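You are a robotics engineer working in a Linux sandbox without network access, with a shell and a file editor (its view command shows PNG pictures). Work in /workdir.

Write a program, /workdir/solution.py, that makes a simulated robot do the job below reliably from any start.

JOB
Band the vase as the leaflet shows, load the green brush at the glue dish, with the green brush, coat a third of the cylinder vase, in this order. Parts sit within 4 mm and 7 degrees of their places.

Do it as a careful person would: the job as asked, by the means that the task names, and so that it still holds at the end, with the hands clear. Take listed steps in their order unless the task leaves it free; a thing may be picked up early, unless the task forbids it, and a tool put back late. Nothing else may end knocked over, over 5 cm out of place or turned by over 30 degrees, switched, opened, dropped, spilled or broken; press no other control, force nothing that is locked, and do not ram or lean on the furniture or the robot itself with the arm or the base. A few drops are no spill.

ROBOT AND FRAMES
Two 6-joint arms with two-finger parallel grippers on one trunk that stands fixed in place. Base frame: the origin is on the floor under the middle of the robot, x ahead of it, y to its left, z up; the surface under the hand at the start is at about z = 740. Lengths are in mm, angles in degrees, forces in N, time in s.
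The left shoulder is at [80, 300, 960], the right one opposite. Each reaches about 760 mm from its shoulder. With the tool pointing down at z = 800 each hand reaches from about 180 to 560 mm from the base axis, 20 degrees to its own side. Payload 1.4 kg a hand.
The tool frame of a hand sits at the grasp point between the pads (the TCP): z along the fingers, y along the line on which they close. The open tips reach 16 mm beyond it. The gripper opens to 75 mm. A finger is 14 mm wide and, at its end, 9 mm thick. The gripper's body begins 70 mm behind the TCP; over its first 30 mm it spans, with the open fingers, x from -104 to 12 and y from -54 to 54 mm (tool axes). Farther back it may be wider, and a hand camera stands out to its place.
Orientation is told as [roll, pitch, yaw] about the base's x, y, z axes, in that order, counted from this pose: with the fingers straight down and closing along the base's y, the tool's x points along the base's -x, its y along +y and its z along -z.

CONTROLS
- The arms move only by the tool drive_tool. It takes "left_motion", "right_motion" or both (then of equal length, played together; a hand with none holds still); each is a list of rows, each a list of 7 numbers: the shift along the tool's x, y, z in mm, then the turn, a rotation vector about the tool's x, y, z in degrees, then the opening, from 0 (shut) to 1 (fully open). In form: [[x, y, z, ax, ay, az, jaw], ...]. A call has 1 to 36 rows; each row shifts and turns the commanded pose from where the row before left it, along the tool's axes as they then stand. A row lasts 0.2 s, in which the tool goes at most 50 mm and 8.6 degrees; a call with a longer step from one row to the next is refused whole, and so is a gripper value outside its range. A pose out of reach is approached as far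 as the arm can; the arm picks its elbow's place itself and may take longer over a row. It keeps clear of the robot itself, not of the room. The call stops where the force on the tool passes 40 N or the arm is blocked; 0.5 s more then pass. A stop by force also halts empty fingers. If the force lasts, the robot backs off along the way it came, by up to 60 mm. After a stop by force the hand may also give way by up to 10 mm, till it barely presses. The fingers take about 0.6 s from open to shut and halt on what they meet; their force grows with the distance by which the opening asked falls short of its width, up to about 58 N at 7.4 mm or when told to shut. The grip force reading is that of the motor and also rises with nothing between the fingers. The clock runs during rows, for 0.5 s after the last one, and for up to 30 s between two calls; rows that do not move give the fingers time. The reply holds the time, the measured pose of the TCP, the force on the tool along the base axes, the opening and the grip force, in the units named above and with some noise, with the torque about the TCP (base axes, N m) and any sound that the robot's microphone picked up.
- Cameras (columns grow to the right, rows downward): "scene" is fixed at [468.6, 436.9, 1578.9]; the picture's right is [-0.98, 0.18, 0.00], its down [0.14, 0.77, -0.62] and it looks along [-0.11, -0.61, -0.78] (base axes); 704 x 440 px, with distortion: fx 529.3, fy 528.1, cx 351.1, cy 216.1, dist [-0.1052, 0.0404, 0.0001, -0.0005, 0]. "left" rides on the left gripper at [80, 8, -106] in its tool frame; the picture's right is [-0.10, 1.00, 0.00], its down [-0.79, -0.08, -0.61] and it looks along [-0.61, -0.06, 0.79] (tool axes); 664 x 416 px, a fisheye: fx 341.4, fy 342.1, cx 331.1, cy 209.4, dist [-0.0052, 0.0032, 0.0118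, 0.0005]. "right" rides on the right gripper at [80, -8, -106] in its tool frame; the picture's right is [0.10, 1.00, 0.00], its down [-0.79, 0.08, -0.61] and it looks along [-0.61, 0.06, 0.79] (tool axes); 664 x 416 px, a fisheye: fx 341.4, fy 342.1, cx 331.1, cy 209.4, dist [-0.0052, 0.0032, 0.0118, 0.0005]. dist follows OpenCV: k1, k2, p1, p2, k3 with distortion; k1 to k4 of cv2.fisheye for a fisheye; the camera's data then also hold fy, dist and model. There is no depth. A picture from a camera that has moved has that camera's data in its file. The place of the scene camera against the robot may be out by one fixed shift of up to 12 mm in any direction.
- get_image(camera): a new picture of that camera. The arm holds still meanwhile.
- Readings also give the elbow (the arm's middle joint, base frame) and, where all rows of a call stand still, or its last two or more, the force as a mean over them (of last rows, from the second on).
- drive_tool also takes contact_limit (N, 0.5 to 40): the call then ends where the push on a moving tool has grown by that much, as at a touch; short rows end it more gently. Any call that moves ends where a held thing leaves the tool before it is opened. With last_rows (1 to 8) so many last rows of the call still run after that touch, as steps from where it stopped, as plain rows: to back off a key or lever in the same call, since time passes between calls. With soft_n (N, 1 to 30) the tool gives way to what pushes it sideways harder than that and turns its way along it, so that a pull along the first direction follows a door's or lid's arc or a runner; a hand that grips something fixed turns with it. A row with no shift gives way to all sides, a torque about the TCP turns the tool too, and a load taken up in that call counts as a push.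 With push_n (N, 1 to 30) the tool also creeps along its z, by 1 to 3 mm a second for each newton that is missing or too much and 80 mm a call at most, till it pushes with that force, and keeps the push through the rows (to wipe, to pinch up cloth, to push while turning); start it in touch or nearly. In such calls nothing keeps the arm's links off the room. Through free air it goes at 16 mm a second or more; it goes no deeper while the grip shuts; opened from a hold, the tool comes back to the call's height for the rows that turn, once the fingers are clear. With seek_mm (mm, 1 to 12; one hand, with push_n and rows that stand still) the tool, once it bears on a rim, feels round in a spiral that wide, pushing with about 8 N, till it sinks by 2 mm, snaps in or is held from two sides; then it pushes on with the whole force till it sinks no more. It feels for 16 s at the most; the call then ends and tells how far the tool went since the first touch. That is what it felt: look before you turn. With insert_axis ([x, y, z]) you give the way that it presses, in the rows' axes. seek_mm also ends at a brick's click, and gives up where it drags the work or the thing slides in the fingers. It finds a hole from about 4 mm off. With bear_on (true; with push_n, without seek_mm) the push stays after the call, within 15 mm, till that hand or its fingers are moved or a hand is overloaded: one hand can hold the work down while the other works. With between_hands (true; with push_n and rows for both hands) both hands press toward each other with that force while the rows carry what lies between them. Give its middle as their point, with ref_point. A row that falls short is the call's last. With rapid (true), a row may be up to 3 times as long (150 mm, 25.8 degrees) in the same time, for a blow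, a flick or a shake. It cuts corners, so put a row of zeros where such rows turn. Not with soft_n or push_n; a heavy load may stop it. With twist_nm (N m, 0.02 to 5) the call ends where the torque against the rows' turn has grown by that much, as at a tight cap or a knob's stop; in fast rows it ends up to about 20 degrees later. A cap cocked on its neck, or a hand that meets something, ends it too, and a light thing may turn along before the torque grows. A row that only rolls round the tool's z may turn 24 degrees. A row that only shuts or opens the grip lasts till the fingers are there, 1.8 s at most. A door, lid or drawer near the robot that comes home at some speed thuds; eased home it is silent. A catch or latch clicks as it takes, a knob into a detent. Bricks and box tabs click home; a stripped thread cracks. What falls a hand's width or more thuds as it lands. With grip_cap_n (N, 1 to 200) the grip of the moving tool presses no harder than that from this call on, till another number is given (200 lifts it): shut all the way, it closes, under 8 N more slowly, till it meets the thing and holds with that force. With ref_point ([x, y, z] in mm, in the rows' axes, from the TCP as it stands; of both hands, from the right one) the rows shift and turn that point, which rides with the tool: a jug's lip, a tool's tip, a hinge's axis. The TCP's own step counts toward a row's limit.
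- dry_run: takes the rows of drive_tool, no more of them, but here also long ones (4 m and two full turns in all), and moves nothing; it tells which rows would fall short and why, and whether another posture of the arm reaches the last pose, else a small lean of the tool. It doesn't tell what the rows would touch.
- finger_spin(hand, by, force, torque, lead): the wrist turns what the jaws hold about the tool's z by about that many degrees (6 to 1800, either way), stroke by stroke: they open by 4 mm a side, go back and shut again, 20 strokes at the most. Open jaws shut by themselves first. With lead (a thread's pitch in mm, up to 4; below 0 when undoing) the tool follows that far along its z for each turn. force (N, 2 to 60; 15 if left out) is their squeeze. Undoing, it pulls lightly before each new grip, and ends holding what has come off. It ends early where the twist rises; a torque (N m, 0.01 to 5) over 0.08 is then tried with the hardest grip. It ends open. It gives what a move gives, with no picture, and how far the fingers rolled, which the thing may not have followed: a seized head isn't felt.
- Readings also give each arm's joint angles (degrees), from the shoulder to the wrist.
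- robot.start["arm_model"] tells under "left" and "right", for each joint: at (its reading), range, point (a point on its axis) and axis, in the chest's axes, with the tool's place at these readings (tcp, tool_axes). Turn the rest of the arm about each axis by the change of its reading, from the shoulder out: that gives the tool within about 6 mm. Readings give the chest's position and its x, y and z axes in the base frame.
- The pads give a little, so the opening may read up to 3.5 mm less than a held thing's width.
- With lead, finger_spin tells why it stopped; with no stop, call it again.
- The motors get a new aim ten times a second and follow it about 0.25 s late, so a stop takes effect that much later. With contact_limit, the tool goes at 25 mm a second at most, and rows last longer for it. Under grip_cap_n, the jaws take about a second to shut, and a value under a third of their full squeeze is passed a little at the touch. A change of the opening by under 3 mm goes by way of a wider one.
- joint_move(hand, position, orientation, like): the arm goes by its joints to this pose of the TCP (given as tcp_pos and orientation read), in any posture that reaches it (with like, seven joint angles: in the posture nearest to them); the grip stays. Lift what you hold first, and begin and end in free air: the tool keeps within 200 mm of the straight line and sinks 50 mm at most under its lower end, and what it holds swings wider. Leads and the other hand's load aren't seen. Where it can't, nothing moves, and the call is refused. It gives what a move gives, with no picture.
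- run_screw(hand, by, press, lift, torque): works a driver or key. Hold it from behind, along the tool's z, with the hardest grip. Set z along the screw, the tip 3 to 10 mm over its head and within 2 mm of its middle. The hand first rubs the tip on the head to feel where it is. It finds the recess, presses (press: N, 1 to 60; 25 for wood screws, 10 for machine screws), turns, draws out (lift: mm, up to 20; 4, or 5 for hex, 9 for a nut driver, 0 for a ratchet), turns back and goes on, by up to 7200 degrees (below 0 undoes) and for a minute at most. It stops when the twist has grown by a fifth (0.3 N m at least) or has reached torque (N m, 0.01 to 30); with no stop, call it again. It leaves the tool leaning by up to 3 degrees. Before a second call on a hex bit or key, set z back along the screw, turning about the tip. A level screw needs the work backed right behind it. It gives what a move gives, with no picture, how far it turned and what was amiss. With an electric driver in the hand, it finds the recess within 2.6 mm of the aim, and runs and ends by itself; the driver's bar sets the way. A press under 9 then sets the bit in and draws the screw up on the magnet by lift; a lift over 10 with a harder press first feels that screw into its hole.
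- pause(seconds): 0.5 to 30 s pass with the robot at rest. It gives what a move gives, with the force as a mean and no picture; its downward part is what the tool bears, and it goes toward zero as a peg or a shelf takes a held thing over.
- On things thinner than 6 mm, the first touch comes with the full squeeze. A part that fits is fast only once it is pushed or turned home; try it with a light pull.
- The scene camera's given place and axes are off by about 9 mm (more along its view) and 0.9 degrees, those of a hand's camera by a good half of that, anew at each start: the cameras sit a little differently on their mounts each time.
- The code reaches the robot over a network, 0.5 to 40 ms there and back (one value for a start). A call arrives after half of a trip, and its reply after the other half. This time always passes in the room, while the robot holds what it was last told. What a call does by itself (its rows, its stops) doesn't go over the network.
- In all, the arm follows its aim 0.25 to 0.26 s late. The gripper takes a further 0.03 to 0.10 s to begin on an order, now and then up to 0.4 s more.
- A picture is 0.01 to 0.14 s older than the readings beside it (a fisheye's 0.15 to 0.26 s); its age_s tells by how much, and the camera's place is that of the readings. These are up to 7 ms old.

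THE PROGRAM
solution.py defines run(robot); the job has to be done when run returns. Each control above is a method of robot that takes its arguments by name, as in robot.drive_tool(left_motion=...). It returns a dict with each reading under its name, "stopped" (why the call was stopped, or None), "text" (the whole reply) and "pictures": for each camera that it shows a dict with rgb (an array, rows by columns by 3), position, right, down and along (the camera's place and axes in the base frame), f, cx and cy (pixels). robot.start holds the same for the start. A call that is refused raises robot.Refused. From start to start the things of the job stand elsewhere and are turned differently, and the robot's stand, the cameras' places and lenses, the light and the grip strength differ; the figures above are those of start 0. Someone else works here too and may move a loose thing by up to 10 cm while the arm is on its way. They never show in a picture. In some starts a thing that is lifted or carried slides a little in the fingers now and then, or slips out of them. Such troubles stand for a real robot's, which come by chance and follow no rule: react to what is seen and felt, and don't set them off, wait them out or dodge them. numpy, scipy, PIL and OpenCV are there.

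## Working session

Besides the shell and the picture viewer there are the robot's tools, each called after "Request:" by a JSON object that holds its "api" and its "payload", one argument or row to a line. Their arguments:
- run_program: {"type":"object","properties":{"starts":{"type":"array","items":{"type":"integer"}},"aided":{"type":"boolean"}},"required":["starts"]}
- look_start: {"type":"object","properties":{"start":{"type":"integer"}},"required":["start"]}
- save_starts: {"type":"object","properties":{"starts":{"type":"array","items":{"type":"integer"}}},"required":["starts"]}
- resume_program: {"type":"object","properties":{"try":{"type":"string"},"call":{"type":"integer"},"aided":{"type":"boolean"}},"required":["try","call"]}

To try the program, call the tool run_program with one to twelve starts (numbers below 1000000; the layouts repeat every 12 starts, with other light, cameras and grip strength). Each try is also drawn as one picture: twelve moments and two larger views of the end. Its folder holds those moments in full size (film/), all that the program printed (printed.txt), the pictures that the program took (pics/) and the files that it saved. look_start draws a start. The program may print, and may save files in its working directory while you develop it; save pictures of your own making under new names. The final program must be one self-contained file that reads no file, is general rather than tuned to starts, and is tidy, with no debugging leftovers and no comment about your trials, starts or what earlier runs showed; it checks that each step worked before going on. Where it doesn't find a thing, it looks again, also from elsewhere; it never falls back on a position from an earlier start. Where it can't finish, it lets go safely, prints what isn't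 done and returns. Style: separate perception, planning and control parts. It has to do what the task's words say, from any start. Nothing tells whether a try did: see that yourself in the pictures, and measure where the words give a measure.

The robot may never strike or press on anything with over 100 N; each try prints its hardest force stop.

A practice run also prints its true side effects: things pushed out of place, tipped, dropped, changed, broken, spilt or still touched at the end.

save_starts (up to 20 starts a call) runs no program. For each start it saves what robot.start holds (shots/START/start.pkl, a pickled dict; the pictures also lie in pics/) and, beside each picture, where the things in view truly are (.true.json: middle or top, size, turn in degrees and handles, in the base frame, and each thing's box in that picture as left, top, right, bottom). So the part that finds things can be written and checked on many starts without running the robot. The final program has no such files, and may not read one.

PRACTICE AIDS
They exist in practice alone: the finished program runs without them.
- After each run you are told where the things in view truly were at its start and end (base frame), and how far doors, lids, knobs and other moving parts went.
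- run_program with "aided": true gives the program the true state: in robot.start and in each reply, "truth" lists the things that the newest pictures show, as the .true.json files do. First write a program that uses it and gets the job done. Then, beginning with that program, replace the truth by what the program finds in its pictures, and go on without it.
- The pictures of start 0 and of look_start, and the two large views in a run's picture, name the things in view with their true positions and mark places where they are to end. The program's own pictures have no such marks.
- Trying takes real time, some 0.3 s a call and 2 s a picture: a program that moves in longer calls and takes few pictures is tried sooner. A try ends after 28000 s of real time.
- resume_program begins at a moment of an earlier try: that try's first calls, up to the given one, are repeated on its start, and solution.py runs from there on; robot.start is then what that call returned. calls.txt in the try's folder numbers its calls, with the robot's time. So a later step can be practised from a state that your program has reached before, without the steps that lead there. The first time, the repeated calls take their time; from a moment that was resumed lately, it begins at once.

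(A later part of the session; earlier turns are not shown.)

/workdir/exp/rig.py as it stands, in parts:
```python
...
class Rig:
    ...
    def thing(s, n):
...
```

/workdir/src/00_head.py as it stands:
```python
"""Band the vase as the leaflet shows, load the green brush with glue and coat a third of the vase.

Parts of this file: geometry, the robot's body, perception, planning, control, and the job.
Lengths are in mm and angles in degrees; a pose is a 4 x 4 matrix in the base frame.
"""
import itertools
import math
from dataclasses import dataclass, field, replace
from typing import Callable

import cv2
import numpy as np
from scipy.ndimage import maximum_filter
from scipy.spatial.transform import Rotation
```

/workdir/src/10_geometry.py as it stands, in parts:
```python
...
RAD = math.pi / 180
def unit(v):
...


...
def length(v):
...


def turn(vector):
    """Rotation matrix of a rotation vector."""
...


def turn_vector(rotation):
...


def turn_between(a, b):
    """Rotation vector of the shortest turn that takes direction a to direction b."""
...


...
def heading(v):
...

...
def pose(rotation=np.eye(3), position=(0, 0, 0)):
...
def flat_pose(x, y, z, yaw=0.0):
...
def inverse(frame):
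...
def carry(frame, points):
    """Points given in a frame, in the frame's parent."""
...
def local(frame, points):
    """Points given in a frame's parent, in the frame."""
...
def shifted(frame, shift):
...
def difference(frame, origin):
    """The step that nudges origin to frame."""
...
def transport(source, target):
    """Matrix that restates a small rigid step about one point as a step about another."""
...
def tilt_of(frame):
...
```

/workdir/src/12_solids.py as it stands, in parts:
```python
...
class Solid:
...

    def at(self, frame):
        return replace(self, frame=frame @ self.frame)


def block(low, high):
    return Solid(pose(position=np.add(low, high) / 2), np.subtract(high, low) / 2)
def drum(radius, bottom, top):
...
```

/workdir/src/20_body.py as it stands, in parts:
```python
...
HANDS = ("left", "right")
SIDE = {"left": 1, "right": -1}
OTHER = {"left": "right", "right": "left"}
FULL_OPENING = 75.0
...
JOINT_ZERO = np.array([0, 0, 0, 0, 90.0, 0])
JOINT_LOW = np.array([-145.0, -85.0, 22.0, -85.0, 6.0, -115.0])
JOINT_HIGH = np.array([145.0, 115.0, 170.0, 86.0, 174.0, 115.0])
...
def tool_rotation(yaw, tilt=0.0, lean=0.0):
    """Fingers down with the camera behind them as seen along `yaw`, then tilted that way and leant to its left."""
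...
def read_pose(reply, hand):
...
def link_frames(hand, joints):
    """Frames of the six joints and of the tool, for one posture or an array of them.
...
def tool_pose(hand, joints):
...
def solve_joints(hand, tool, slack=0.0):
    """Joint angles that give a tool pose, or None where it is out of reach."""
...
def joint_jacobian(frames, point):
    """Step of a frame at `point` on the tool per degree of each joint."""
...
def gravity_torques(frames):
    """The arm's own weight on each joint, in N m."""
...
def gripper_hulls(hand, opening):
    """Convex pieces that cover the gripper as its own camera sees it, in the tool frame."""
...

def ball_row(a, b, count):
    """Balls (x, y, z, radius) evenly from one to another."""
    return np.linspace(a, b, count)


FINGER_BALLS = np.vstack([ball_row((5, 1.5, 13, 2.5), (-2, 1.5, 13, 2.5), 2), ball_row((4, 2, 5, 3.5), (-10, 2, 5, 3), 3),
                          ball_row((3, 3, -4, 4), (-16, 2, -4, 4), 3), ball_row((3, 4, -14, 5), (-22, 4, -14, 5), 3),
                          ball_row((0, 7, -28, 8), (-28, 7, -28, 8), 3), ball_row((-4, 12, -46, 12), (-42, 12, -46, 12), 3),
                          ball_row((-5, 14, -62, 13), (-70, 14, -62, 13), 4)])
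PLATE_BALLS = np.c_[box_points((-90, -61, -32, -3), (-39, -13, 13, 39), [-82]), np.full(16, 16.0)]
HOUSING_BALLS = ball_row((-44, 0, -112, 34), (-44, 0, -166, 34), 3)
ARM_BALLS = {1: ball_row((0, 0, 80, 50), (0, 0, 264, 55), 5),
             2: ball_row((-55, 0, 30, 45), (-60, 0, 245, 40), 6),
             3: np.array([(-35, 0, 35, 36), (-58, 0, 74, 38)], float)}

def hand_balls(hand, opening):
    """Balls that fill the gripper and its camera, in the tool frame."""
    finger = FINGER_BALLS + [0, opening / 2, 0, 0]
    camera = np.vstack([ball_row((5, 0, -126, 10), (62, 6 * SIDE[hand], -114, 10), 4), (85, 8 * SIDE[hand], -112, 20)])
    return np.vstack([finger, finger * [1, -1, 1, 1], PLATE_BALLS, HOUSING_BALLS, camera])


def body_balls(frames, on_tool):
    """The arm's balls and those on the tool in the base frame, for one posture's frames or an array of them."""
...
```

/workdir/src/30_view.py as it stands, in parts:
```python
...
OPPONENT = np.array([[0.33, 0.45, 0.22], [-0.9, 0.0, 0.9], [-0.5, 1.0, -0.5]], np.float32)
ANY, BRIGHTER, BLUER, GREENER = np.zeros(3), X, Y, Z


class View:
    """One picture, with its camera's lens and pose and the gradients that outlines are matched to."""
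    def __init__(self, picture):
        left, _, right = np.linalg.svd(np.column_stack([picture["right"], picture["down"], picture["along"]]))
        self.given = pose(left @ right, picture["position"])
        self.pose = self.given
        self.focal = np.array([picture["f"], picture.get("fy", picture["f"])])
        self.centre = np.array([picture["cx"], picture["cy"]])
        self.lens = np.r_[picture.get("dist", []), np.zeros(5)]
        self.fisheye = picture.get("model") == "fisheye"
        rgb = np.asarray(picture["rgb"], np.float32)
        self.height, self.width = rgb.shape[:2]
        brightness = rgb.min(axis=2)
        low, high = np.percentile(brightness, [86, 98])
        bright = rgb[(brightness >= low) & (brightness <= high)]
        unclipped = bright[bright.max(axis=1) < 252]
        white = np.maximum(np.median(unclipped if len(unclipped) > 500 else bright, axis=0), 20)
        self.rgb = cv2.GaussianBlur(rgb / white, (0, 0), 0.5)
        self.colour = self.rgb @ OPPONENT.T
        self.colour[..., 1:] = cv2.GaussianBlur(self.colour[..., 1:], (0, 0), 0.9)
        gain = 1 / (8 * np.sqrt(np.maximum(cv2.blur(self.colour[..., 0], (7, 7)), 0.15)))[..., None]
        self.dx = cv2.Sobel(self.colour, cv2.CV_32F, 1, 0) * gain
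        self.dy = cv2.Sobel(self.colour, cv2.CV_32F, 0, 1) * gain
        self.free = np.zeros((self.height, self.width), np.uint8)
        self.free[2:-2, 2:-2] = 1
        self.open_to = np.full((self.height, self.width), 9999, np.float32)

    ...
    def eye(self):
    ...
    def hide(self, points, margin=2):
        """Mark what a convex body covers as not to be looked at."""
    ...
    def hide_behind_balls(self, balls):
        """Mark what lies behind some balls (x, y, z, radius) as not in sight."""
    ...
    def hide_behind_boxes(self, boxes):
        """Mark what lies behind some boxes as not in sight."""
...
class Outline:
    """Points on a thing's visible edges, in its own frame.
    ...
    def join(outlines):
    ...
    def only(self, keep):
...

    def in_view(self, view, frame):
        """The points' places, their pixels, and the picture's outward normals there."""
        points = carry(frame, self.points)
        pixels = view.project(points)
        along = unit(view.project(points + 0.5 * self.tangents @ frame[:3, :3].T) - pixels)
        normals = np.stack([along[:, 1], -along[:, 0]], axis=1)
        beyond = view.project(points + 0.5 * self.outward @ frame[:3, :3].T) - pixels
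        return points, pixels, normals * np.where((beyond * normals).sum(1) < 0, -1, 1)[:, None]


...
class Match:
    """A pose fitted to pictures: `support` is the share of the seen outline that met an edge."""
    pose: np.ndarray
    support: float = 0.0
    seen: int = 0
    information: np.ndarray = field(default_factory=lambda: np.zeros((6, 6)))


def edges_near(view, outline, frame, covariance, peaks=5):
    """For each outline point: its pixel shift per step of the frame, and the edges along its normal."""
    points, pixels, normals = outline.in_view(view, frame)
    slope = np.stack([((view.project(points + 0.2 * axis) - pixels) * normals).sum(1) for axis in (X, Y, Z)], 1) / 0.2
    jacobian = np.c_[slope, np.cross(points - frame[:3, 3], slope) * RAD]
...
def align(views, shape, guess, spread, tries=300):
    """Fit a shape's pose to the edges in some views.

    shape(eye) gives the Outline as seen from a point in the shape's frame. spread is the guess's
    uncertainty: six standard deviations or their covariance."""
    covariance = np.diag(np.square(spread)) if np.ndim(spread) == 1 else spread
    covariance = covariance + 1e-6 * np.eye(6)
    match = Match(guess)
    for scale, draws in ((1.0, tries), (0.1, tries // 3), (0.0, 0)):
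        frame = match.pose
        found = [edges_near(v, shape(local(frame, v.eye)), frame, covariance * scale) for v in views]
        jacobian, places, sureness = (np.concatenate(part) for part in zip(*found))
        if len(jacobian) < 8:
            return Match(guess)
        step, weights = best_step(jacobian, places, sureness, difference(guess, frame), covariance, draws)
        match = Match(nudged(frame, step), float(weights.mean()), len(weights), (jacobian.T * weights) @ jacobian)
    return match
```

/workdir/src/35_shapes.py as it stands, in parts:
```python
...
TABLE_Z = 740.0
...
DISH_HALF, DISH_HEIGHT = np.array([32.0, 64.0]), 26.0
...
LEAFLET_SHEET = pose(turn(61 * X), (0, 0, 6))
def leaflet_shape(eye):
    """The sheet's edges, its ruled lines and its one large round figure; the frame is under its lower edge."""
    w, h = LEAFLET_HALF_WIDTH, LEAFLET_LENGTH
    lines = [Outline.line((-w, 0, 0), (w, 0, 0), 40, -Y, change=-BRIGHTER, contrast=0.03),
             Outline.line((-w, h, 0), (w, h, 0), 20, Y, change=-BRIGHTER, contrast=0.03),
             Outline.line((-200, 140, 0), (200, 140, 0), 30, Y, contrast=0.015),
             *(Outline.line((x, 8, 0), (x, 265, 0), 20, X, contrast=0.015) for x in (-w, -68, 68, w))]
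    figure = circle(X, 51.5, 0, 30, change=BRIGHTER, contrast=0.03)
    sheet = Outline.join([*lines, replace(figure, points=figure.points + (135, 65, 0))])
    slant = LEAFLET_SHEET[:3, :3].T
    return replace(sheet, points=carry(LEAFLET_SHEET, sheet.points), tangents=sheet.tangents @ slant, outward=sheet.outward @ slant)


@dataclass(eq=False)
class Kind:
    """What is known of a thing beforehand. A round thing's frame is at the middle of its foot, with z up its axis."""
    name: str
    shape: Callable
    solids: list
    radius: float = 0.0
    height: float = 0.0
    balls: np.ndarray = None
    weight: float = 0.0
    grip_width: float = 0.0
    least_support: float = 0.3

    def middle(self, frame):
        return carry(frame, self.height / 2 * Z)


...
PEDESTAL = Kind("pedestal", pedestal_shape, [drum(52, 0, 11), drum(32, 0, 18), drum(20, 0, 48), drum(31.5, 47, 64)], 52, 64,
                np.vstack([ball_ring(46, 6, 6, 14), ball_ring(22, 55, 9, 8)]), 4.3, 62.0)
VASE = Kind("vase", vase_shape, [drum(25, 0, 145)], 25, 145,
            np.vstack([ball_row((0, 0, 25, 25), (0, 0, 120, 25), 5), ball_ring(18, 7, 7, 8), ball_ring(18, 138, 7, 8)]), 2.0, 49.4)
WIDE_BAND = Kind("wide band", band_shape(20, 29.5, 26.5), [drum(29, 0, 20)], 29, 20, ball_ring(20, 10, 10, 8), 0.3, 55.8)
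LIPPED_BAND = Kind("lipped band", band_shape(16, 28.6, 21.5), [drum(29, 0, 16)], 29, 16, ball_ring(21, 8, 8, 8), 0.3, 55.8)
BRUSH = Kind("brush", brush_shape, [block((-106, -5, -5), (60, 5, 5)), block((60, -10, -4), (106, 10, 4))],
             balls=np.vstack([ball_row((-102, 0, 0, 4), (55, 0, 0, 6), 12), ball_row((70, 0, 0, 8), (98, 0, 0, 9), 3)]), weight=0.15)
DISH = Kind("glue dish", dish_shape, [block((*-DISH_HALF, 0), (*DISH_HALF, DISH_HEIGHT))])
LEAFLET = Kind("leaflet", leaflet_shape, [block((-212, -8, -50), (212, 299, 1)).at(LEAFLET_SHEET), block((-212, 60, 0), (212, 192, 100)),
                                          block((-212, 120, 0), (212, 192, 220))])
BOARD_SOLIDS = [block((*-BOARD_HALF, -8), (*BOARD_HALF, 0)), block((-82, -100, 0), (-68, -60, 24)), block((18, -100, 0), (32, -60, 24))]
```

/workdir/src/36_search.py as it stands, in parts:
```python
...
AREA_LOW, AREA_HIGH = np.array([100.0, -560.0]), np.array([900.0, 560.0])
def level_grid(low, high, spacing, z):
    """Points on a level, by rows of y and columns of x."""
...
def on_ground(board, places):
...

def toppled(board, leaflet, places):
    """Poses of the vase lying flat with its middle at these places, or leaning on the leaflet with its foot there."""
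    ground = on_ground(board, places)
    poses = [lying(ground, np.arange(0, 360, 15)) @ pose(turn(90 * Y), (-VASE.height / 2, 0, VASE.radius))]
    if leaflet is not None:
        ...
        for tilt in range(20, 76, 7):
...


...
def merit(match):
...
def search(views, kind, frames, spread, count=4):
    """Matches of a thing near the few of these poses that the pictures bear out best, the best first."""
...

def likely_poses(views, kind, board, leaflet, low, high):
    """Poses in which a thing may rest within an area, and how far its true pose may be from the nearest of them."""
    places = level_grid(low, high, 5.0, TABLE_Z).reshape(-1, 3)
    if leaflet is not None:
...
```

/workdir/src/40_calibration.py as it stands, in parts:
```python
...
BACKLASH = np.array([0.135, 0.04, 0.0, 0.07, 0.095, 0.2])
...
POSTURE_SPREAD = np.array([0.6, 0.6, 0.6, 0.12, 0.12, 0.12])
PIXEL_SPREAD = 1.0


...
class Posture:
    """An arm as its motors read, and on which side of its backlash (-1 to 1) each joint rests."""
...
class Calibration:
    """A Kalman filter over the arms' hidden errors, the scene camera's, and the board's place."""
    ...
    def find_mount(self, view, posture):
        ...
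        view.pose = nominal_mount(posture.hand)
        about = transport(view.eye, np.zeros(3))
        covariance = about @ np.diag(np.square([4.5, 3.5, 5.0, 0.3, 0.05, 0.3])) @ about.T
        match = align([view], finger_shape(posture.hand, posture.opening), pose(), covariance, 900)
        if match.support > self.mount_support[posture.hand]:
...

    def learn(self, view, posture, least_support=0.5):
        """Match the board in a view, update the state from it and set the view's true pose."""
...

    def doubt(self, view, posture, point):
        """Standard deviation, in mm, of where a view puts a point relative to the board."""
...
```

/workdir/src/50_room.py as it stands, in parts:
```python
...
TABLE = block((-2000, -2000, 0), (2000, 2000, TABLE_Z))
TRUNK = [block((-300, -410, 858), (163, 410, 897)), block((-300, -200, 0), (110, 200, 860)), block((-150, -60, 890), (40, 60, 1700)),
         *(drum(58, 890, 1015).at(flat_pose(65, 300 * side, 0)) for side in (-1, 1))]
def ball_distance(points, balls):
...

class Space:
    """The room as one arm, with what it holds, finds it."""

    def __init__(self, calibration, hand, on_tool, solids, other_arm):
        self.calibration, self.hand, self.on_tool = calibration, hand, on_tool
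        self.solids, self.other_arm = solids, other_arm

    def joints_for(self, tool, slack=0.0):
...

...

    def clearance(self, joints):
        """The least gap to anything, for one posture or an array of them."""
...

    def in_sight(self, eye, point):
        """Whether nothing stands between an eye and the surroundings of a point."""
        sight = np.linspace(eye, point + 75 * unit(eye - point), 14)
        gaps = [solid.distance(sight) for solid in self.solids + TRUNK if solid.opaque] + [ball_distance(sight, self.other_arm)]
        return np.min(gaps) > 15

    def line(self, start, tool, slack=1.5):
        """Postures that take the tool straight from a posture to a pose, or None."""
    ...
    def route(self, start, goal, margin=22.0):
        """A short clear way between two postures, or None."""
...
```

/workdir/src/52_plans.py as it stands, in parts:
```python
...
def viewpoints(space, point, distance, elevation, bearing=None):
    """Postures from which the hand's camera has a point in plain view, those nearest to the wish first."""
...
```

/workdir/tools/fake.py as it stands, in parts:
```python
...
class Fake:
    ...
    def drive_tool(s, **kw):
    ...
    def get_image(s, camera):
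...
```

```bash
cd /workdir && python - <<'EOF'
p='/workdir/src/30_view.py'; s=open(p).read()
s=s.replace('''    def in_view(self, view, frame):''','''    def at(self, frame):
        rotation = frame[:3, :3].T
        return replace(self, points=carry(frame, self.points), tangents=self.tangents @ rotation, outward=self.outward @ rotation)

    def in_view(self, view, frame):''')
s=s.replace('''    information: np.ndarray = field(default_factory=lambda: np.zeros((6, 6)))
''','''    information: np.ndarray = field(default_factory=lambda: np.zeros((6, 6)))

    def covariance_at(self, point, prior):
        """How uncertain the fit leaves a point of the thing."""
        about = transport(self.pose[:3, 3], point)[:3]
        return about @ np.linalg.solve(np.eye(6) + prior @ self.information / PIXEL_SPREAD ** 2, prior) @ about.T
''')
s=s.replace('''ANY, BRIGHTER, BLUER, GREENER = np.zeros(3), X, Y, Z
''','''ANY, BRIGHTER, BLUER, GREENER = np.zeros(3), X, Y, Z
PIXEL_SPREAD = 1.0
''')
s+='''

def spread_about(pivot, spread, frame):
    """Covariance of a frame that shifts and turns with these standard deviations in a pivot's frame."""
    about = transport(pivot[:3, 3], frame[:3, 3]) @ np.kron(np.eye(2), pivot[:3, :3])
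    return about @ np.diag(np.square(spread)) @ about.T


'''
s=s.replace("    return match\n\n\n\n\ndef spread_about","    return match\n\n\ndef spread_about")
open(p,'w').write(s)

p='/workdir/src/35_shapes.py'; s=open(p).read()
a=s.index("    sheet = Outline.join([*lines"); b=s.index("@dataclass(eq=False)")
s=s[:a]+"    return Outline.join([*lines, figure.at(pose(position=(135, 65, 0)))]).at(LEAFLET_SHEET)\n\n\n"+s[b:]
s=s.replace("    least_support: float = 0.3\n","")
s=s.rstrip()+'''
KINDS = (LEAFLET, PEDESTAL, VASE, WIDE_BAND, LIPPED_BAND, BRUSH, DISH)
SCREENS = {PEDESTAL: drum(31, 48, 63), WIDE_BAND: drum(30, 0, 20), LIPPED_BAND: drum(30, 0, 16)}


@dataclass
class Seat:
    """Where a part belongs on its base: the heights there at which its foot enters and comes to rest."""
    base: Kind
    mouth: float
    rest: float


SEATS = {VASE: Seat(PEDESTAL, 64, 50), WIDE_BAND: Seat(VASE, 145, 14), LIPPED_BAND: Seat(VASE, 145, 132)}


def shape_among(kinds, places, **looks):
    """The outline of some things as one shape, in the first one's frame, less what the others hide of it."""
    to_first = inverse(places[kinds[0]])

    def shape(eye):
        outlines = []
        for kind in kinds:
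            frame = to_first @ places[kind]
            outline = kind.shape(local(frame, eye), **looks).at(frame)
            sights = outline.points[:, None] + unit(eye - outline.points)[:, None] * np.arange(3, 100, 4)[:, None]
            for other in SCREENS.keys() & places.keys() - {kind}:
                clear = SCREENS[other].at(to_first @ places[other]).distance(sights).min(axis=1) > 0
                outline, sights = outline.only(clear), sights[clear]
            outlines.append(outline)
        return Outline.join(outlines)
    return shape


'''
open(p,'w').write(s)

p='/workdir/src/40_calibration.py'; s=open(p).read()
s=s.replace("PIXEL_SPREAD = 1.0\n","")
s=s.replace('''        about = transport(view.eye, np.zeros(3))
        covariance = about @ np.diag(np.square([4.5, 3.5, 5.0, 0.3, 0.05, 0.3])) @ about.T
''','''        covariance = spread_about(pose(position=view.eye), (4.5, 3.5, 5.0, 0.3, 0.05, 0.3), pose())
''')
a=s.index("    def doubt(self")
s=s[:a]+'''    def expect_board(self, board):
        self.state[self.PART["board"]] = *board[:2, 3], heading(board[:3, 0])
        self.covariance[self.PART["board"]] = self.covariance[:, self.PART["board"]] = 0
        self.covariance[self.PART["board"], self.PART["board"]] = np.diag(np.square([30.0, 30.0, 3.0]))

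    def fix_board(self):
        """From now on take the board's place as known, so that all else is measured against it."""
        part = self.PART["board"]
        across = self.covariance[:, part]
        self.covariance = self.covariance - across @ np.linalg.solve(across[part] + 1e-3 * np.eye(3), across.T)

    def revise(self, view, posture):
        """Set an earlier view's pose anew from all that has been learnt since."""
        state, covariance = self.state, self.covariance
        self.learn(view, posture)
        self.state, self.covariance = state, covariance


'''
open(p,'w').write(s)

p='/workdir/src/20_body.py'; s=open(p).read()
s=s.replace("\n\n\n\ndef ball_row","\n\n\ndef ball_row")
s=s.replace('''def hand_balls(hand, opening):
    """Balls that fill the gripper and its camera, in the tool frame."""
    finger = FINGER_BALLS + [0, opening / 2, 0, 0]
    camera = np.vstack([ball_row((5, 0, -126, 10), (62, 6 * SIDE[hand], -114, 10), 4), (85, 8 * SIDE[hand], -112, 20)])
    return np.vstack([finger, finger * [1, -1, 1, 1], PLATE_BALLS, HOUSING_BALLS, camera])
''','''def finger_balls(opening):
    finger = FINGER_BALLS + [0, opening / 2, 0, 0]
    return np.vstack([finger, finger * [1, -1, 1, 1]])


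def palm_balls(hand):
    camera = np.vstack([ball_row((5, 0, -126, 10), (62, 6 * SIDE[hand], -114, 10), 4), (85, 8 * SIDE[hand], -112, 20)])
    return np.vstack([PLATE_BALLS, HOUSING_BALLS, camera])


def hand_balls(hand, opening):
    """Balls that fill the gripper and its camera, in the tool frame."""
    return np.vstack([finger_balls(opening), palm_balls(hand)])


def carry_balls(frame, balls):
    return np.c_[carry(frame, balls[:, :3]), balls[:, 3]]


def backed_off(tool, distance):
    return tool @ pose(position=-distance * Z)
''')
open(p,'w').write(s)
EOF
cat > src/45_scene.py <<'EOF'
# ======================================================================================
# Perception: where the things are
# ======================================================================================

SURE_MERIT, SURE_SUPPORT, LEAST_SUPPORT = 4.3, 0.42, 0.33
LEVEL_SPREAD = np.array([3.0, 3.0, 0.8, 0.4, 0.4, 1.0])
ASLANT_SPREAD = np.array([3.0, 3.0, 2.0, 2.0, 2.0, 1.0])
GRIP_SPREAD = np.array([2.5, 1.0, 2.5, 1.5, 4.0, 1.5])


def align_thing(views, kind, places, spread, rolls=(0,), **looks):
    """The best match of a thing near its believed place; for the brush, of several turns about its length."""
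    guesses = [places[kind] @ pose(turn(roll * X)) for roll in rolls]
    matches = [align(views, shape_among([kind], {**places, kind: guess}, **looks), guess, spread, 200) for guess in guesses]
    return max(matches, key=lambda match: match.support)


class Scene:
    """The believed poses of the things that are at rest and not lost."""

    def __init__(self):
        self.calibration = Calibration()
        self.places = {}

    def ground(self):
        return [TABLE, BOARD_SOLIDS[0].at(self.calibration.board)]

    def solids(self, without=()):
        rests = [solid.at(self.calibration.board) for solid in BOARD_SOLIDS[1:]]
        return rests + [solid.at(place) for kind, place in self.places.items() if kind not in without for solid in kind.solids]

    def unexplored(self, missing):
        """Solids that cover all places where the missing things may stand."""
        solids = [block((-420, -200, 0), (320, 200, max(kind.height, DISH_HEIGHT) + 5)) for kind in missing]
        if LEAFLET in missing:
            solids.append(block((-330, -20, -200), (330, 320, 0)).at(pose(position=(0, 135, -8)) @ LEAFLET_SHEET))
        return [replace(solid.at(self.calibration.board), opaque=False) for solid in solids]

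    def is_level(self, place):
        ground = on_ground(self.calibration.board, place[None, :3, 3])[0]
        return tilt_of(place) < 3.5 and abs(place[2, 3] - ground[2]) < 3

    def levelled(self, place):
        ground = on_ground(self.calibration.board, place[None, :3, 3])[0]
        return flat_pose(*ground, heading(place[:3, 0]))

    def find(self, views, kinds):
        """Search the pictures for some things, and note those that are found beyond doubt."""
        board, found = self.calibration.board, []
        for kind in sorted(kinds, key=KINDS.index):
            leaflet = self.places.get(LEAFLET)
            matches = search(views, kind, *likely_poses(views, kind, board, leaflet))
            if kind is VASE and merit(matches[0]) < 1.4 * SURE_MERIT:
                matches += search(views, kind, toppled(board, leaflet), np.full(6, 4.0))
            if kind is BRUSH:
                matches = [align_thing(views, kind, {kind: matches[0].pose}, ASLANT_SPREAD, range(-75, 91, 15))]
            sure = [match for match in matches if merit(match) > SURE_MERIT and match.support > SURE_SUPPORT]
            if kind is LEAFLET and sure:
                self.places[kind] = self.levelled(sure[0].pose)
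            found += [(kind, match) for match in sure]
        for kind, match in sorted(found, key=lambda entry: -entry[1].support):
            taken = [other.middle(place) for other, place in self.places.items() if other.radius]
            if kind not in self.places and all(length(kind.middle(match.pose) - middle) > 20 for middle in taken if kind.radius):
                self.places[kind] = match.pose
                self.confirm(views, kind)

    def tower(self):
        """The pedestal and the parts that are believed to sit on it."""
        seated = [PEDESTAL] if PEDESTAL in self.places else []
        for kind, seat in SEATS.items():
            if seat.base in seated and kind in self.places:
                on_base = inverse(self.places[seat.base]) @ self.places[kind]
                if length(on_base[:3, 3] - seat.rest * Z) < 3.5 and tilt_of(on_base) < 5:
                    seated.append(kind)
        return seated

    def confirm(self, views, kind):
        """Look for a thing at its believed place and correct that. A thing that is not there counts as lost."""
        group = self.tower() if kind in self.tower() else [kind]
        before = self.places[group[0]]
        level = kind is not BRUSH and self.is_level(before)
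        guess = self.levelled(before) if level else before
        match = align(views, shape_among(group, self.places), guess, LEVEL_SPREAD if level else ASLANT_SPREAD)
        there = match.support > LEAST_SUPPORT and match.seen > 20
        for member in group:
            place = match.pose @ inverse(before) @ self.places.pop(member)
            if there:
                self.places[member] = place
        return there

    def check_seat(self, views, kind):
        """See how a part that has been let go sits on its base. A part that is not there counts as lost."""
        seat, tower = SEATS[kind], self.tower()
        seated = self.places[seat.base] @ pose(position=seat.rest * Z)
        places = {**self.places, kind: seated}
        anchored = []
        for view in views:
            match = align([view], shape_among(tower, places), places[PEDESTAL], (3, 3, 2, 0.6, 0.6, 0.5))
            anchored.append(copy.copy(view))
            anchored[-1].pose = places[PEDESTAL] @ inverse(match.pose) @ view.pose
        heights = np.r_[seat.rest, np.arange(seat.rest + 7, seat.mouth + 4, 7)]
        guesses = [self.places[seat.base] @ pose(position=height * Z) for height in heights]
        matches = [align_thing(anchored, kind, {**places, kind: guess}, (1.5, 1.5, 2, 2, 2, 0)) for guess in guesses]
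        best = max(matches, key=lambda match: match.support + 0.05 * (match is matches[0]))
        self.places.pop(kind, None)
        if best.support > LEAST_SUPPORT:
            self.places[kind] = best.pose
        return kind in self.tower()

    def in_hand(self, views, kind, tool, guess, **options):
        """A held thing's pose in the tool frame, or None where the pictures do not show it there."""
        places = {**self.places, kind: tool @ guess}
        matches = []
        for wider in (1, 3):
            matches.append(align_thing(views, kind, places, spread_about(tool, GRIP_SPREAD * (wider, 1, wider, 1, wider, 1), places[kind]), **options))
            if matches[-1].support > 0.55:
                break
        best = max(matches, key=lambda match: match.support)
        return inverse(tool) @ best.pose if best.support > LEAST_SUPPORT and best.seen > 20 else None


class Approach:
    """Follows a held part and the mouth that it is to enter. Each camera compares the two for itself,
    so that the cameras' own places do not matter."""

    def __init__(self, scene, kind, in_hand):
        self.scene, self.kind, self.seat = scene, kind, SEATS[kind]
        self.seen = {hand: (in_hand, scene.places[self.seat.base]) for hand in HANDS}

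    def measure(self, views, tool, doubt):
        """From the part's foot to the mouth, and the turn that makes their axes parallel; or None."""
        base, offsets, weights, leans, lean_weights = self.seat.base, [], [], [], []
        for hand, view in views.items():
            in_hand, base_pose = self.seen[hand]
            shift = base_pose @ inverse(self.scene.places[base])
            places = {kind: shift @ self.scene.places[kind] for kind in self.scene.tower()} | {self.kind: tool @ in_hand}
            mouth = pose(position=carry(base_pose, self.seat.mouth * Z))
            priors = {self.kind: np.diag(np.square([doubt, doubt, doubt, 1.5, 1.5, 0])),
                      base: spread_about(mouth, (doubt, doubt, doubt, 0.4, 0.4, 0), base_pose)}
            part, target = (align_thing([view], kind, places, prior) for kind, prior in priors.items())
            if min(part.support, target.support) < LEAST_SUPPORT or min(part.seen, target.seen) < 15:
                continue
            self.seen[hand] = inverse(tool) @ part.pose, target.pose
            foot, mouth = part.pose[:3, 3], carry(target.pose, self.seat.mouth * Z)
            along = (mouth - view.eye) / 140
            covariance = (part.covariance_at(foot, priors[self.kind] * 4) + target.covariance_at(mouth, priors[base] * 4)
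                          + (0.04 * np.eye(3) + 0.5 * np.outer(along, along)) * (along @ along))
            offsets.append(mouth - foot)
            weights.append(np.linalg.inv(covariance))
            leans.append(turn_between(part.pose[:3, 2], target.pose[:3, 2]))
            lean_weights.append(np.outer(unit(along), unit(along)) + 0.25 * np.eye(3))
        return (weighted_mean(offsets, weights), weighted_mean(leans, lean_weights)) if offsets else None


def weighted_mean(vectors, weights):
    return np.linalg.solve(np.sum(weights, axis=0), np.einsum("kij,kj->i", weights, vectors))


EOF
python - <<'EOF'
p='/workdir/src/36_search.py'; s=open(p).read()
s=s.replace("def likely_poses(views, kind, board, leaflet, low, high):\n    \"\"\"Poses in which a thing may rest within an area, and","def likely_poses(views, kind, board, leaflet):\n    \"\"\"Poses in which a thing may rest, and")
s=s.replace("places = level_grid(low, high, 5.0, TABLE_Z).reshape(-1, 3)","places = level_grid(AREA_LOW, AREA_HIGH, 5.0, TABLE_Z).reshape(-1, 3)")
s=s.replace('''def toppled(board, leaflet, places):
    """Poses of the vase lying flat with its middle at these places, or leaning on the leaflet with its foot there."""
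    ground = on_ground(board, places)
''','''def toppled(board, leaflet):
    """Poses of the vase lying flat or leaning on the leaflet."""
    ground = on_ground(board, level_grid(AREA_LOW, AREA_HIGH, 10.0, TABLE_Z).reshape(-1, 3))
''')
s=s.rstrip()+'\n\n\n'
open(p,'w').write(s.lstrip('\n'))
p='/workdir/src/00_head.py'; s=open(p).read(); open(p,'w').write(s.replace('import itertools','import copy\nimport itertools'))
p='/workdir/src/50_room.py'; s=open(p).read()
s=s.replace('''class Space:
    """The room as one arm, with what it holds, finds it."""

    def __init__(self, calibration, hand, on_tool, solids, other_arm):
        self.calibration, self.hand, self.on_tool = calibration, hand, on_tool
        self.solids, self.other_arm = solids, other_arm
''','''@dataclass
class Space:
    """The room as one arm finds it. `on_tool` is balls in its tool frame, `other_arm` balls in the base frame."""
    calibration: Calibration
    hand: str
    on_tool: np.ndarray
    ground: list
    solids: list
    other_arm: np.ndarray
''')
a=s.index("    def clearance(self, joints):"); b=s.index("    def in_sight")
s=s[:a]+'''    def balls_at(self, joints):
        return body_balls(self.calibration.frames(self.hand, joints), self.on_tool)

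    def clearance(self, joints, grace=0.0):
        """The least gap to anything, for one posture or an array of them. Small parts may be nearer the ground by `grace`."""
        balls = self.balls_at(joints)
        centres, radii = balls[..., :3], balls[..., 3]
        gaps = np.min([solid.distance(centres) for solid in self.ground], axis=0) + grace * (radii < 9.5)
        gaps = np.min([gaps, ball_distance(centres, self.other_arm) - 10] + [solid.distance(centres) for solid in self.solids], axis=0)
        free = len(ARM_BALLS[1]) + len(ARM_BALLS[2])
        gaps[..., free:] = np.min([gaps[..., free:]] + [solid.distance(centres[..., free:, :]) for solid in TRUNK], axis=0)
        return (gaps - radii).min(-1)

    def effort(self, tools, least_gap=4.0, grace=0.0):
        """How awkward some poses of the tool are together: infinite where one is out of reach or too near something."""
        postures = []
        for tool in tools:
            postures.append(self.joints_for(tool))
            if postures[-1] is None:
                return math.inf
        postures = np.array(postures)
        gap = self.clearance(postures, grace).min()
        if gap < least_gap:
            return math.inf
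        margins = np.minimum(postures - JOINT_LOW, JOINT_HIGH - postures).min(0)
        cramped = np.maximum((8, 8, 25, 10, 12, 8) - margins, 0).sum()
        return max(22 - gap, 0) + 0.6 * cramped + 0.04 * np.abs(postures[:, 4:] - JOINT_ZERO[4:]).mean(0) @ (2, 1)

'''+s[b:]
s=s.replace("for solid in self.solids + TRUNK if solid.opaque]","for solid in self.solids + TRUNK if solid.opaque]")
open(p,'w').write(s.lstrip('\n').rstrip()+'\n\n\n')
EOF
cat > src/54_grasps.py <<'EOF'
# ======================================================================================
# Planning: how to take the parts and where to build
# ======================================================================================

HOVER = 22.0
FINGER_GRACE = 12.0
SPINS = np.arange(0, 360, 10.0)


@dataclass
class Grasp:
    """How to take a thing: its pose in the tool frame, and from how far back along the fingers to come."""
    hand: str
    in_hand: np.ndarray
    stand_off: float = 60.0
    opening: float = FULL_OPENING


def hold(tilt, height, inset):
    """A round thing's pose in the frame of a tool that holds it at some height."""
    return inverse(pose(tool_rotation(0, tilt), height * Z) @ pose(position=inset * X))


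def holds(kind):
    """The ways to hold a round thing, each with how much it is disliked."""
    if kind is VASE:
        for tilt in (25, 35, 45, 55, 65, 75, 85, 95, -65, -80, -95):
            under_palm = (60 - kind.radius * math.sin(abs(tilt) * RAD)) / max(math.cos(tilt * RAD), 0.01)
            yield hold(tilt, max(kind.height - under_palm, 66), 2), abs(tilt - 30) / 8
    else:
        for tilt, higher in itertools.product((5, 15, 25, 35, 45), (0, 3)):
            yield hold(tilt, max(kind.height - 1, 19) + higher, 4), abs(tilt - 30) / 4 + higher


def spun(frame, spin):
    return frame @ pose(turn(spin * Z))


def depth_of_reach(kind, in_hand):
    """How far a held part can follow its axis into its seat before the vase's top nears the palm."""
    seat = SEATS[kind]
    depths = np.arange(seat.mouth - seat.rest, 0, -2.0)
    if seat.base is not VASE:
        return depths[0]
    hand = np.vstack([PLATE_BALLS, HOUSING_BALLS])
    gaps = [(drum(VASE.radius, -200, depth).at(in_hand).distance(hand[:, :3]) - hand[:, 3]).min() for depth in depths]
    return depths[np.argmax(np.array(gaps) > 3)]


def best_arrival(space, in_hand, frame, depth):
    """The least effort and the spin with which a held round thing can come down its axis to below a frame."""
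    def effort(spin):
        end = spun(frame, spin) @ pose(position=-depth * Z) @ inverse(in_hand)
        return space.effort([shifted(end, (depth + HOVER) * frame[:3, 2]), end, backed_off(end, 80)], grace=FINGER_GRACE)
    return min((effort(spin), spin) for spin in SPINS)


def destination_of(scene, kind, in_hand, site):
    """The frame that a part's foot has to reach, and how far it then goes down."""
    if kind is PEDESTAL:
        return site, 0.0
    seat = SEATS[kind]
    return scene.places[seat.base] @ pose(position=seat.mouth * Z), depth_of_reach(kind, in_hand)


def plan_grasp(scene, kind, space_for, site=None):
    """The easiest grasp of a round thing with which it can also be put where it belongs, or None."""
    place, options = scene.places[kind], []
    top = max(carry(place, kind.balls[:, :3])[:, 2] + kind.balls[:, 3])
    for hand in HANDS:
        taking, putting = space_for(hand, [kind]), space_for(hand, [kind, VASE] if kind in SEATS else [kind])
        for in_hand, dislike in holds(kind):
            takes = []
            for spin in SPINS:
                tool = spun(place, spin) @ inverse(in_hand)
                stand_off = float(np.clip((top + 35 - tool[2, 3]) / max(-tool[2, 2], 0.01), 60, 130))
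                effort = taking.effort([tool, backed_off(tool, stand_off), shifted(tool, 35 * Z)], grace=FINGER_GRACE)
                takes.append((effort, spin, stand_off))
            effort, spin, stand_off = min(takes)
            if effort < math.inf:
                effort += dislike + best_arrival(putting, in_hand, *destination_of(scene, kind, in_hand, site))[0]
                options.append((effort, Grasp(hand, spun(in_hand, -spin), stand_off)))
    effort, grasp = min(options, key=lambda option: option[0], default=(math.inf, None))
    return grasp if effort < math.inf else None


def reach_from(hand, point):
    return length(np.subtract(point[:2], (60, 300 * SIDE[hand])))


def is_good_site(scene, place):
    """Whether the vase can be built up and coated on a pedestal that stands there."""
    before_leaflet = -local(scene.places[LEAFLET], place[:3, 3])[1]
    return (scene.is_level(place) and before_leaflet > 55
            and 330 < reach_from("right", place[:3, 3]) < 560 and 420 < reach_from("left", place[:3, 3]) < 670)


def free_sites(scene):
    """Good places for the pedestal on the board, those with most room and nearest to it first."""
    points = carry(scene.calibration.board, level_grid((-140, -50), (141, 56), 14.0, 0).reshape(-1, 3))
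    gaps = np.min([solid.distance(points + 8 * Z) for solid in scene.solids([PEDESTAL, LEAFLET])], axis=0) - PEDESTAL.radius
    ways = np.linalg.norm(points - scene.places[PEDESTAL][:3, 3], axis=1)
    strains = np.array([max(reach_from("right", point) - 490, 0) + max(reach_from("left", point) - 600, 0) for point in points])
    order = np.argsort(np.maximum(55 - gaps, 0) + 0.15 * ways + 0.5 * strains)
    return [site for site in (flat_pose(*points[k]) for k in order if gaps[k] > 12) if is_good_site(scene, site)]


EOF
cat > src/60_control.py <<'EOF'
# ======================================================================================
# Control: one arm
# ======================================================================================

ROW_TIME, ROW_SHIFT, ROW_TURN, ROWS_PER_CALL = 0.2, 49.0, 8.4, 36
JOINT_SPEED = np.array([40.0, 30.0, 30.0, 45.0, 45.0, 45.0])
FRICTION = np.array([0.38, 0.0, 0.8, 0.55, 0.62, 0.68])
FRICTION_PER_NM = np.array([0.0, 0.165, 0.0, 0.0, 0.0, 0.0])
RESTING_LEAD = 0.3
JOINT_GIVE = np.array([0.72, 0.72, 0.72, 5.7, 5.7, 5.7])
SHOULDER = 1


class Setback(Exception):
    """A step has not gone as planned."""


class Arm:
    """Drives one arm. Its joints stick, so the command has to lead each of them by its friction."""

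    def __init__(self, robot, hand, listeners):
        self.robot, self.hand, self.listeners = robot, hand, listeners
        self.joints = self.opening = None
        self.read(robot.start)
        self.command = self.joints
        self.jaw = FULL_OPENING
        self.side = np.zeros(6)
        self.bias = np.zeros(6)
        self.extra_friction = np.zeros(6)
        self.held = self.in_hand = None
        listeners.append(self.read)

    @property
    def posture(self):
        return Posture(self.hand, self.joints, self.side, self.opening)

    @property
    def angles(self):
        """The joints' angles as they would read without backlash."""
        return self.joints - BACKLASH * self.side

    def read(self, reply):
        joints = solve_joints(self.hand, read_pose(reply, self.hand), slack=30)
        self.joints = self.joints if joints is None else joints
        self.opening = reply[self.hand + "_opening"]

    def friction(self, joints):
        return FRICTION + self.extra_friction + FRICTION_PER_NM * np.abs(gravity_torques(link_frames(self.hand, joints)))

    def offset(self, joints):
        """How far the command has to stand from a posture to hold it, with the load in the hand."""
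        if self.held is None:
            return self.bias
        frames = link_frames(self.hand, joints)
        levers = joint_jacobian(frames, self.held.middle(frames[6] @ self.in_hand))[2] / RAD / 1000
        return self.bias + JOINT_GIVE * self.held.weight * levers

    def rows(self, commands):
        """Rows of drive_tool that pass through these postures, and the posture at the end of each."""
        rows, ends, last = [], [], self.command
        for command in commands:
            whole = difference(tool_pose(self.hand, command), tool_pose(self.hand, last))
            count = math.ceil(1.02 * max(length(whole[:3]) / ROW_SHIFT, length(whole[3:]) / ROW_TURN, 0.1))
            for end in np.linspace(last, command, count + 1)[1:]:
                step = inverse(tool_pose(self.hand, last)) @ tool_pose(self.hand, end)
                rows.append([*step[:3, 3].tolist(), *turn_vector(step[:3, :3]).tolist(), self.jaw / FULL_OPENING])
                ends.append(end)
                last = end
        return rows, ends

    def play(self, commands):
        """Send postures to the robot as they are."""
        rows, ends = self.rows(commands)
        for first in range(0, len(rows), ROWS_PER_CALL):
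            batch = slice(first, first + ROWS_PER_CALL)
            try:
                reply = self.robot.drive_tool(**{self.hand + "_motion": rows[batch]})
            except self.robot.Refused as refusal:
                raise Setback(f"a move of the {self.hand} arm was refused: {refusal}") from refusal
            for listener in self.listeners:
                listener(reply)
            self.command = self.joints if reply["stopped"] else ends[batch][-1]
            if reply["stopped"]:
                raise Setback(f"the {self.hand} arm stopped: {reply['stopped']}")

    def wait(self, rows=2):
        self.play([self.command] * rows)

    def timed(self, path, speed):
        """A posture for each row along a path, with a gentle start and end, and how each joint is turning there."""
        tools = tool_pose(self.hand, path)
        steps = np.array([difference(b, a) for a, b in zip(tools, tools[1:])])
        seconds = np.max([np.linalg.norm(steps[:, :3], axis=1) / speed, np.linalg.norm(steps[:, 3:], axis=1) / min(38, speed / 3),
                          (np.abs(np.diff(path, axis=0)) / JOINT_SPEED).max(1)], axis=0)
        clock = np.r_[0, np.cumsum(seconds + 1e-6)]
        count = math.ceil(clock[-1] / ROW_TIME) + (2 if speed > 60 else 0)
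        pace = np.minimum(np.minimum(np.arange(count), np.arange(count)[::-1]) + 1, 3 if speed > 60 else 1)
        times = np.r_[0, np.cumsum(pace)] / pace.sum() * clock[-1]
        postures = np.column_stack([np.interp(times, clock, angles) for angles in path.T])
        return postures[1:], np.tanh(np.diff(postures, axis=0) * (count / 0.2) * (pace.mean() / pace)[:, None])

    def follow(self, path, speed=210.0, free=True):
        """Move along a path of postures and come to rest at its end. A move in free air also teaches the arm's sag."""
        postures, turning = self.timed(path, speed)
        friction = self.friction(postures)
        commands = postures + [self.offset(joints) for joints in postures] + (friction + BACKLASH) * turning
        side = np.clip(self.side + turning.sum(0) * 0.5, -1, 1)
        self.side = np.where(np.abs(turning[-1]) > 0.5, np.sign(turning[-1]), side)
        take_up = path[0] + self.offset(path[0]) + 0.7 * friction[0] * turning[0]
        goal = postures[-1] + BACKLASH * self.side
        self.play([take_up, *commands, commands[-1], goal + self.offset(goal) + RESTING_LEAD * friction[-1] * self.side])
        if free and np.abs(goal - self.joints).max() > 1.5:
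            self.wait()
        elif free:
            slid = (np.abs(turning[-1]) > 0.95) & (np.abs(self.joints - path[0]) > 0.5)
            short = (goal - self.joints) * slid
            self.bias = self.bias + 0.5 * short
            self.extra_friction = self.extra_friction + 0.08 * short * self.side

    def wiggle(self, joints, angles):
        """Bring a few joints to their angles in spite of friction, by a swing about them that dies away."""
        centre, swing = self.command.copy(), np.zeros(6)
        centre[joints] = angles + self.offset(self.joints)[joints]
        swing[joints] = self.friction(self.joints)[joints]
        self.side = np.where(swing > 0, 0, self.side)
        self.play([centre + swing * size * (-1) ** k for k, size in enumerate(np.linspace(2.8, 1.0, 12))] + [centre] * 2)

    def turn_shoulder(self, angle):
        """Turn the shoulder alone, slowly, while friction holds the other joints still."""
        lead = math.copysign(self.friction(self.joints)[SHOULDER], angle)
        start = self.joints[SHOULDER] + self.offset(self.joints)[SHOULDER] + lead
        angles = np.r_[np.linspace(start, start + angle, math.ceil(abs(angle) / 0.35) + 1), start + angle, start + angle - 0.7 * lead]
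        commands = np.tile(self.command, (len(angles), 1))
        commands[:, SHOULDER] = angles
        self.side = np.where(np.arange(6) == SHOULDER, np.sign(angle), self.side)
        self.play(commands)

    def grip(self, opening):
        self.jaw = opening
        self.wait()


EOF
cat > src/65_hands.py <<'EOF'
# ======================================================================================
# Control: both arms and the cameras
# ======================================================================================

class Worker:
    """Looks, and moves the arms through the scene."""

    def __init__(self, robot):
        self.robot, self.scene = robot, Scene()
        self.calibration = self.scene.calibration
        listeners = []
        self.arms = {hand: Arm(robot, hand, listeners) for hand in HANDS}

    def tool(self, hand):
        return self.calibration.tool(self.arms[hand].posture)

    def missing(self):
        held = [arm.held for arm in self.arms.values()]
        return [kind for kind in KINDS if kind not in self.scene.places and kind not in held]

    def on_tool(self, hand):
        arm = self.arms[hand]
        held = [] if arm.held is None else [carry_balls(arm.in_hand, arm.held.balls)]
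        return np.vstack([hand_balls(hand, arm.opening), *held])

    def space(self, hand, without=()):
        other = OTHER[hand]
        other_arm = body_balls(self.calibration.frames(other, self.arms[other].joints), self.on_tool(other))
        solids = self.scene.solids(without) + self.scene.unexplored(self.missing())
        return Space(self.calibration, hand, self.on_tool(hand), self.scene.ground(), solids, other_arm)

    def empty_space(self, hand, without=()):
        """The room for a hand that is open and empty."""
        return replace(self.space(hand, without), on_tool=hand_balls(hand, FULL_OPENING))

    def view_of(self, picture, camera):
        """A picture, placed as well as is known, with the robot's own body marked in it."""
        view = View(picture)
        view.posture = self.arms[camera].posture if camera in HANDS else None
        view.pose = self.calibration.camera(view, view.posture)[0]
        for hand, arm in self.arms.items():
            if hand == camera:
                for hull in gripper_hulls(hand, arm.opening):
                    view.hide(carry(self.tool(hand), hull))
            else:
                view.hide_behind_balls(body_balls(self.calibration.frames(hand, arm.joints), hand_balls(hand, arm.opening)))
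        view.hide_behind_boxes([solid for solid in TRUNK if not solid.round])
        return view

    def look(self, camera, learn=True):
        """A new view. What it shows of the board improves the calibration, unless that is to hold still."""
        view = self.view_of(self.robot.get_image(camera=camera)["pictures"][camera], camera)
        if learn:
            self.calibration.learn(view, view.posture)
        return view

    def try_go(self, hand, postures, space=None):
        """Go to the first of some postures to which there is a clear way."""
        space = space or self.space(hand)
        for joints in itertools.islice(postures, 5):
            path = None if joints is None else space.route(self.arms[hand].angles, joints)
            if path is not None:
                self.arms[hand].follow(path)
                return True
        return False

    def go(self, hand, tool):
        if not self.try_go(hand, [self.calibration.joints_for(hand, tool, slack=1.5)]):
            raise Setback(f"there is no clear way for the {hand} hand")

    def slide(self, hand, tool, speed=50.0, free=True):
        """Move the tool in a straight line."""
        path = self.space(hand).line(self.arms[hand].angles, tool, 3)
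        if path is None:
            raise Setback(f"the {hand} hand cannot reach that far")
        self.arms[hand].follow(path, speed, free)

    def reach(self, hand, tool, speed=40.0, within=2.0):
        """Slide to a pose, and once more if the joints have stuck short of it."""
        self.slide(hand, tool, speed, free=False)
        if length(difference(self.tool(hand), tool)[:3]) > within:
            self.slide(hand, tool, speed / 2, free=False)

    def withdraw(self, hand, distance):
        """Draw a hand back along its fingers, as far as it can up to a distance."""
        space, arm = self.space(hand), self.arms[hand]
        for share in (1.0, 0.7, 0.4):
            path = space.line(arm.angles, backed_off(self.tool(hand), share * distance))
            if path is not None and space.clearance(path[-1]) > min(space.clearance(path[0]), 5):
                return arm.follow(path, 80)

    def park(self, hand):
        if length(difference(self.tool(hand), parking_pose(hand))[:3]) > 20:
            self.go(hand, parking_pose(hand))

    def look_at(self, hand, point, distance, elevation, space=None):
        """A view of a point from about this distance and height, or None where the hand cannot get one."""
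        space = space or self.space(hand)
        return self.look(hand) if self.try_go(hand, viewpoints(space, point, distance, elevation)) else None

    def descent(self, hand, point):
        """How a point on the tool moves per degree of each joint, and per mm that the shoulder alone lowers it."""
        slopes = joint_jacobian(self.calibration.frames(hand, self.arms[hand].joints), point)[:3]
        return slopes, slopes[:, SHOULDER] / -slopes[2, SHOULDER]

    def nudge(self, hand, point, shift):
        """Shift a point on the tool sideways, by tenths of a mm, counted across the way that it will descend."""
        arm = self.arms[hand]
        on_tool, goal = local(self.tool(hand), point), point + shift
        slopes, downward = self.descent(hand, point)
        across = np.c_[np.eye(2), downward[:2]]
        pairs = ([3, 4], [2, 4], [3, 0], [2, 0])
        joints = next((pair for pair in pairs if np.linalg.svd(across @ slopes[:, pair])[1][-1] > 1.3), pairs[-1])
        trim = np.zeros(2)
        for _ in range(5):
            miss = across @ (goal - carry(self.tool(hand), on_tool))
            if length(miss) < 0.4:
                break
            angles = arm.angles[joints] + np.linalg.solve(across @ slopes[:, joints], miss)
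            arm.wiggle(joints, angles + trim)
            trim += 0.6 * (angles - arm.angles[joints])

    def lower(self, hand, point, distance):
        """Lower a point on the tool by the shoulder alone, and tell how far it went."""
        on_tool = local(self.tool(hand), point)
        self.arms[hand].turn_shoulder(-distance / self.descent(hand, point)[0][2, SHOULDER])
        return point[2] - carry(self.tool(hand), on_tool)[2]


EOF
cat >> src/52_plans.py <<'EOF'


def parking_pose(hand):
    return pose(tool_rotation(0), (275, 320 * SIDE[hand], 985))


def lookouts(board, near=None):
    """Hand, point, distance and elevation of the looks that a search takes in turn, in pairs."""
    if near is not None:
        hands = sorted(HANDS, key=lambda hand: reach_from(hand, near))
        yield from ((hand, near, 300, 60) for hand in hands)
    for hand, x, y, distance, elevation in (
            ("right", 0, 0, 380, 55), ("right", 170, -20, 330, 75), ("left", 0, 0, 380, 55), ("left", -250, 0, 330, 55),
            ("left", -120, -90, 300, 70), ("right", 220, 90, 300, 60), ("left", -330, 110, 300, 45), ("right", -120, 100, 330, 45),
            ("left", 120, -110, 330, 60), ("right", 260, -90, 300, 80)):
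        yield hand, carry(board, (x, y, 0)), distance, elevation


EOF
sed -i '1{/^$/d}' src/52_plans.py; sed -i '1{/^$/d}' src/52_plans.py; sed -i 's/^        self.pose = self.given$/        self.pose, self.posture = self.given, None/' src/30_view.py; python -c "exec(open('tools/dev.py').read())"
```

```text
(no output)
```

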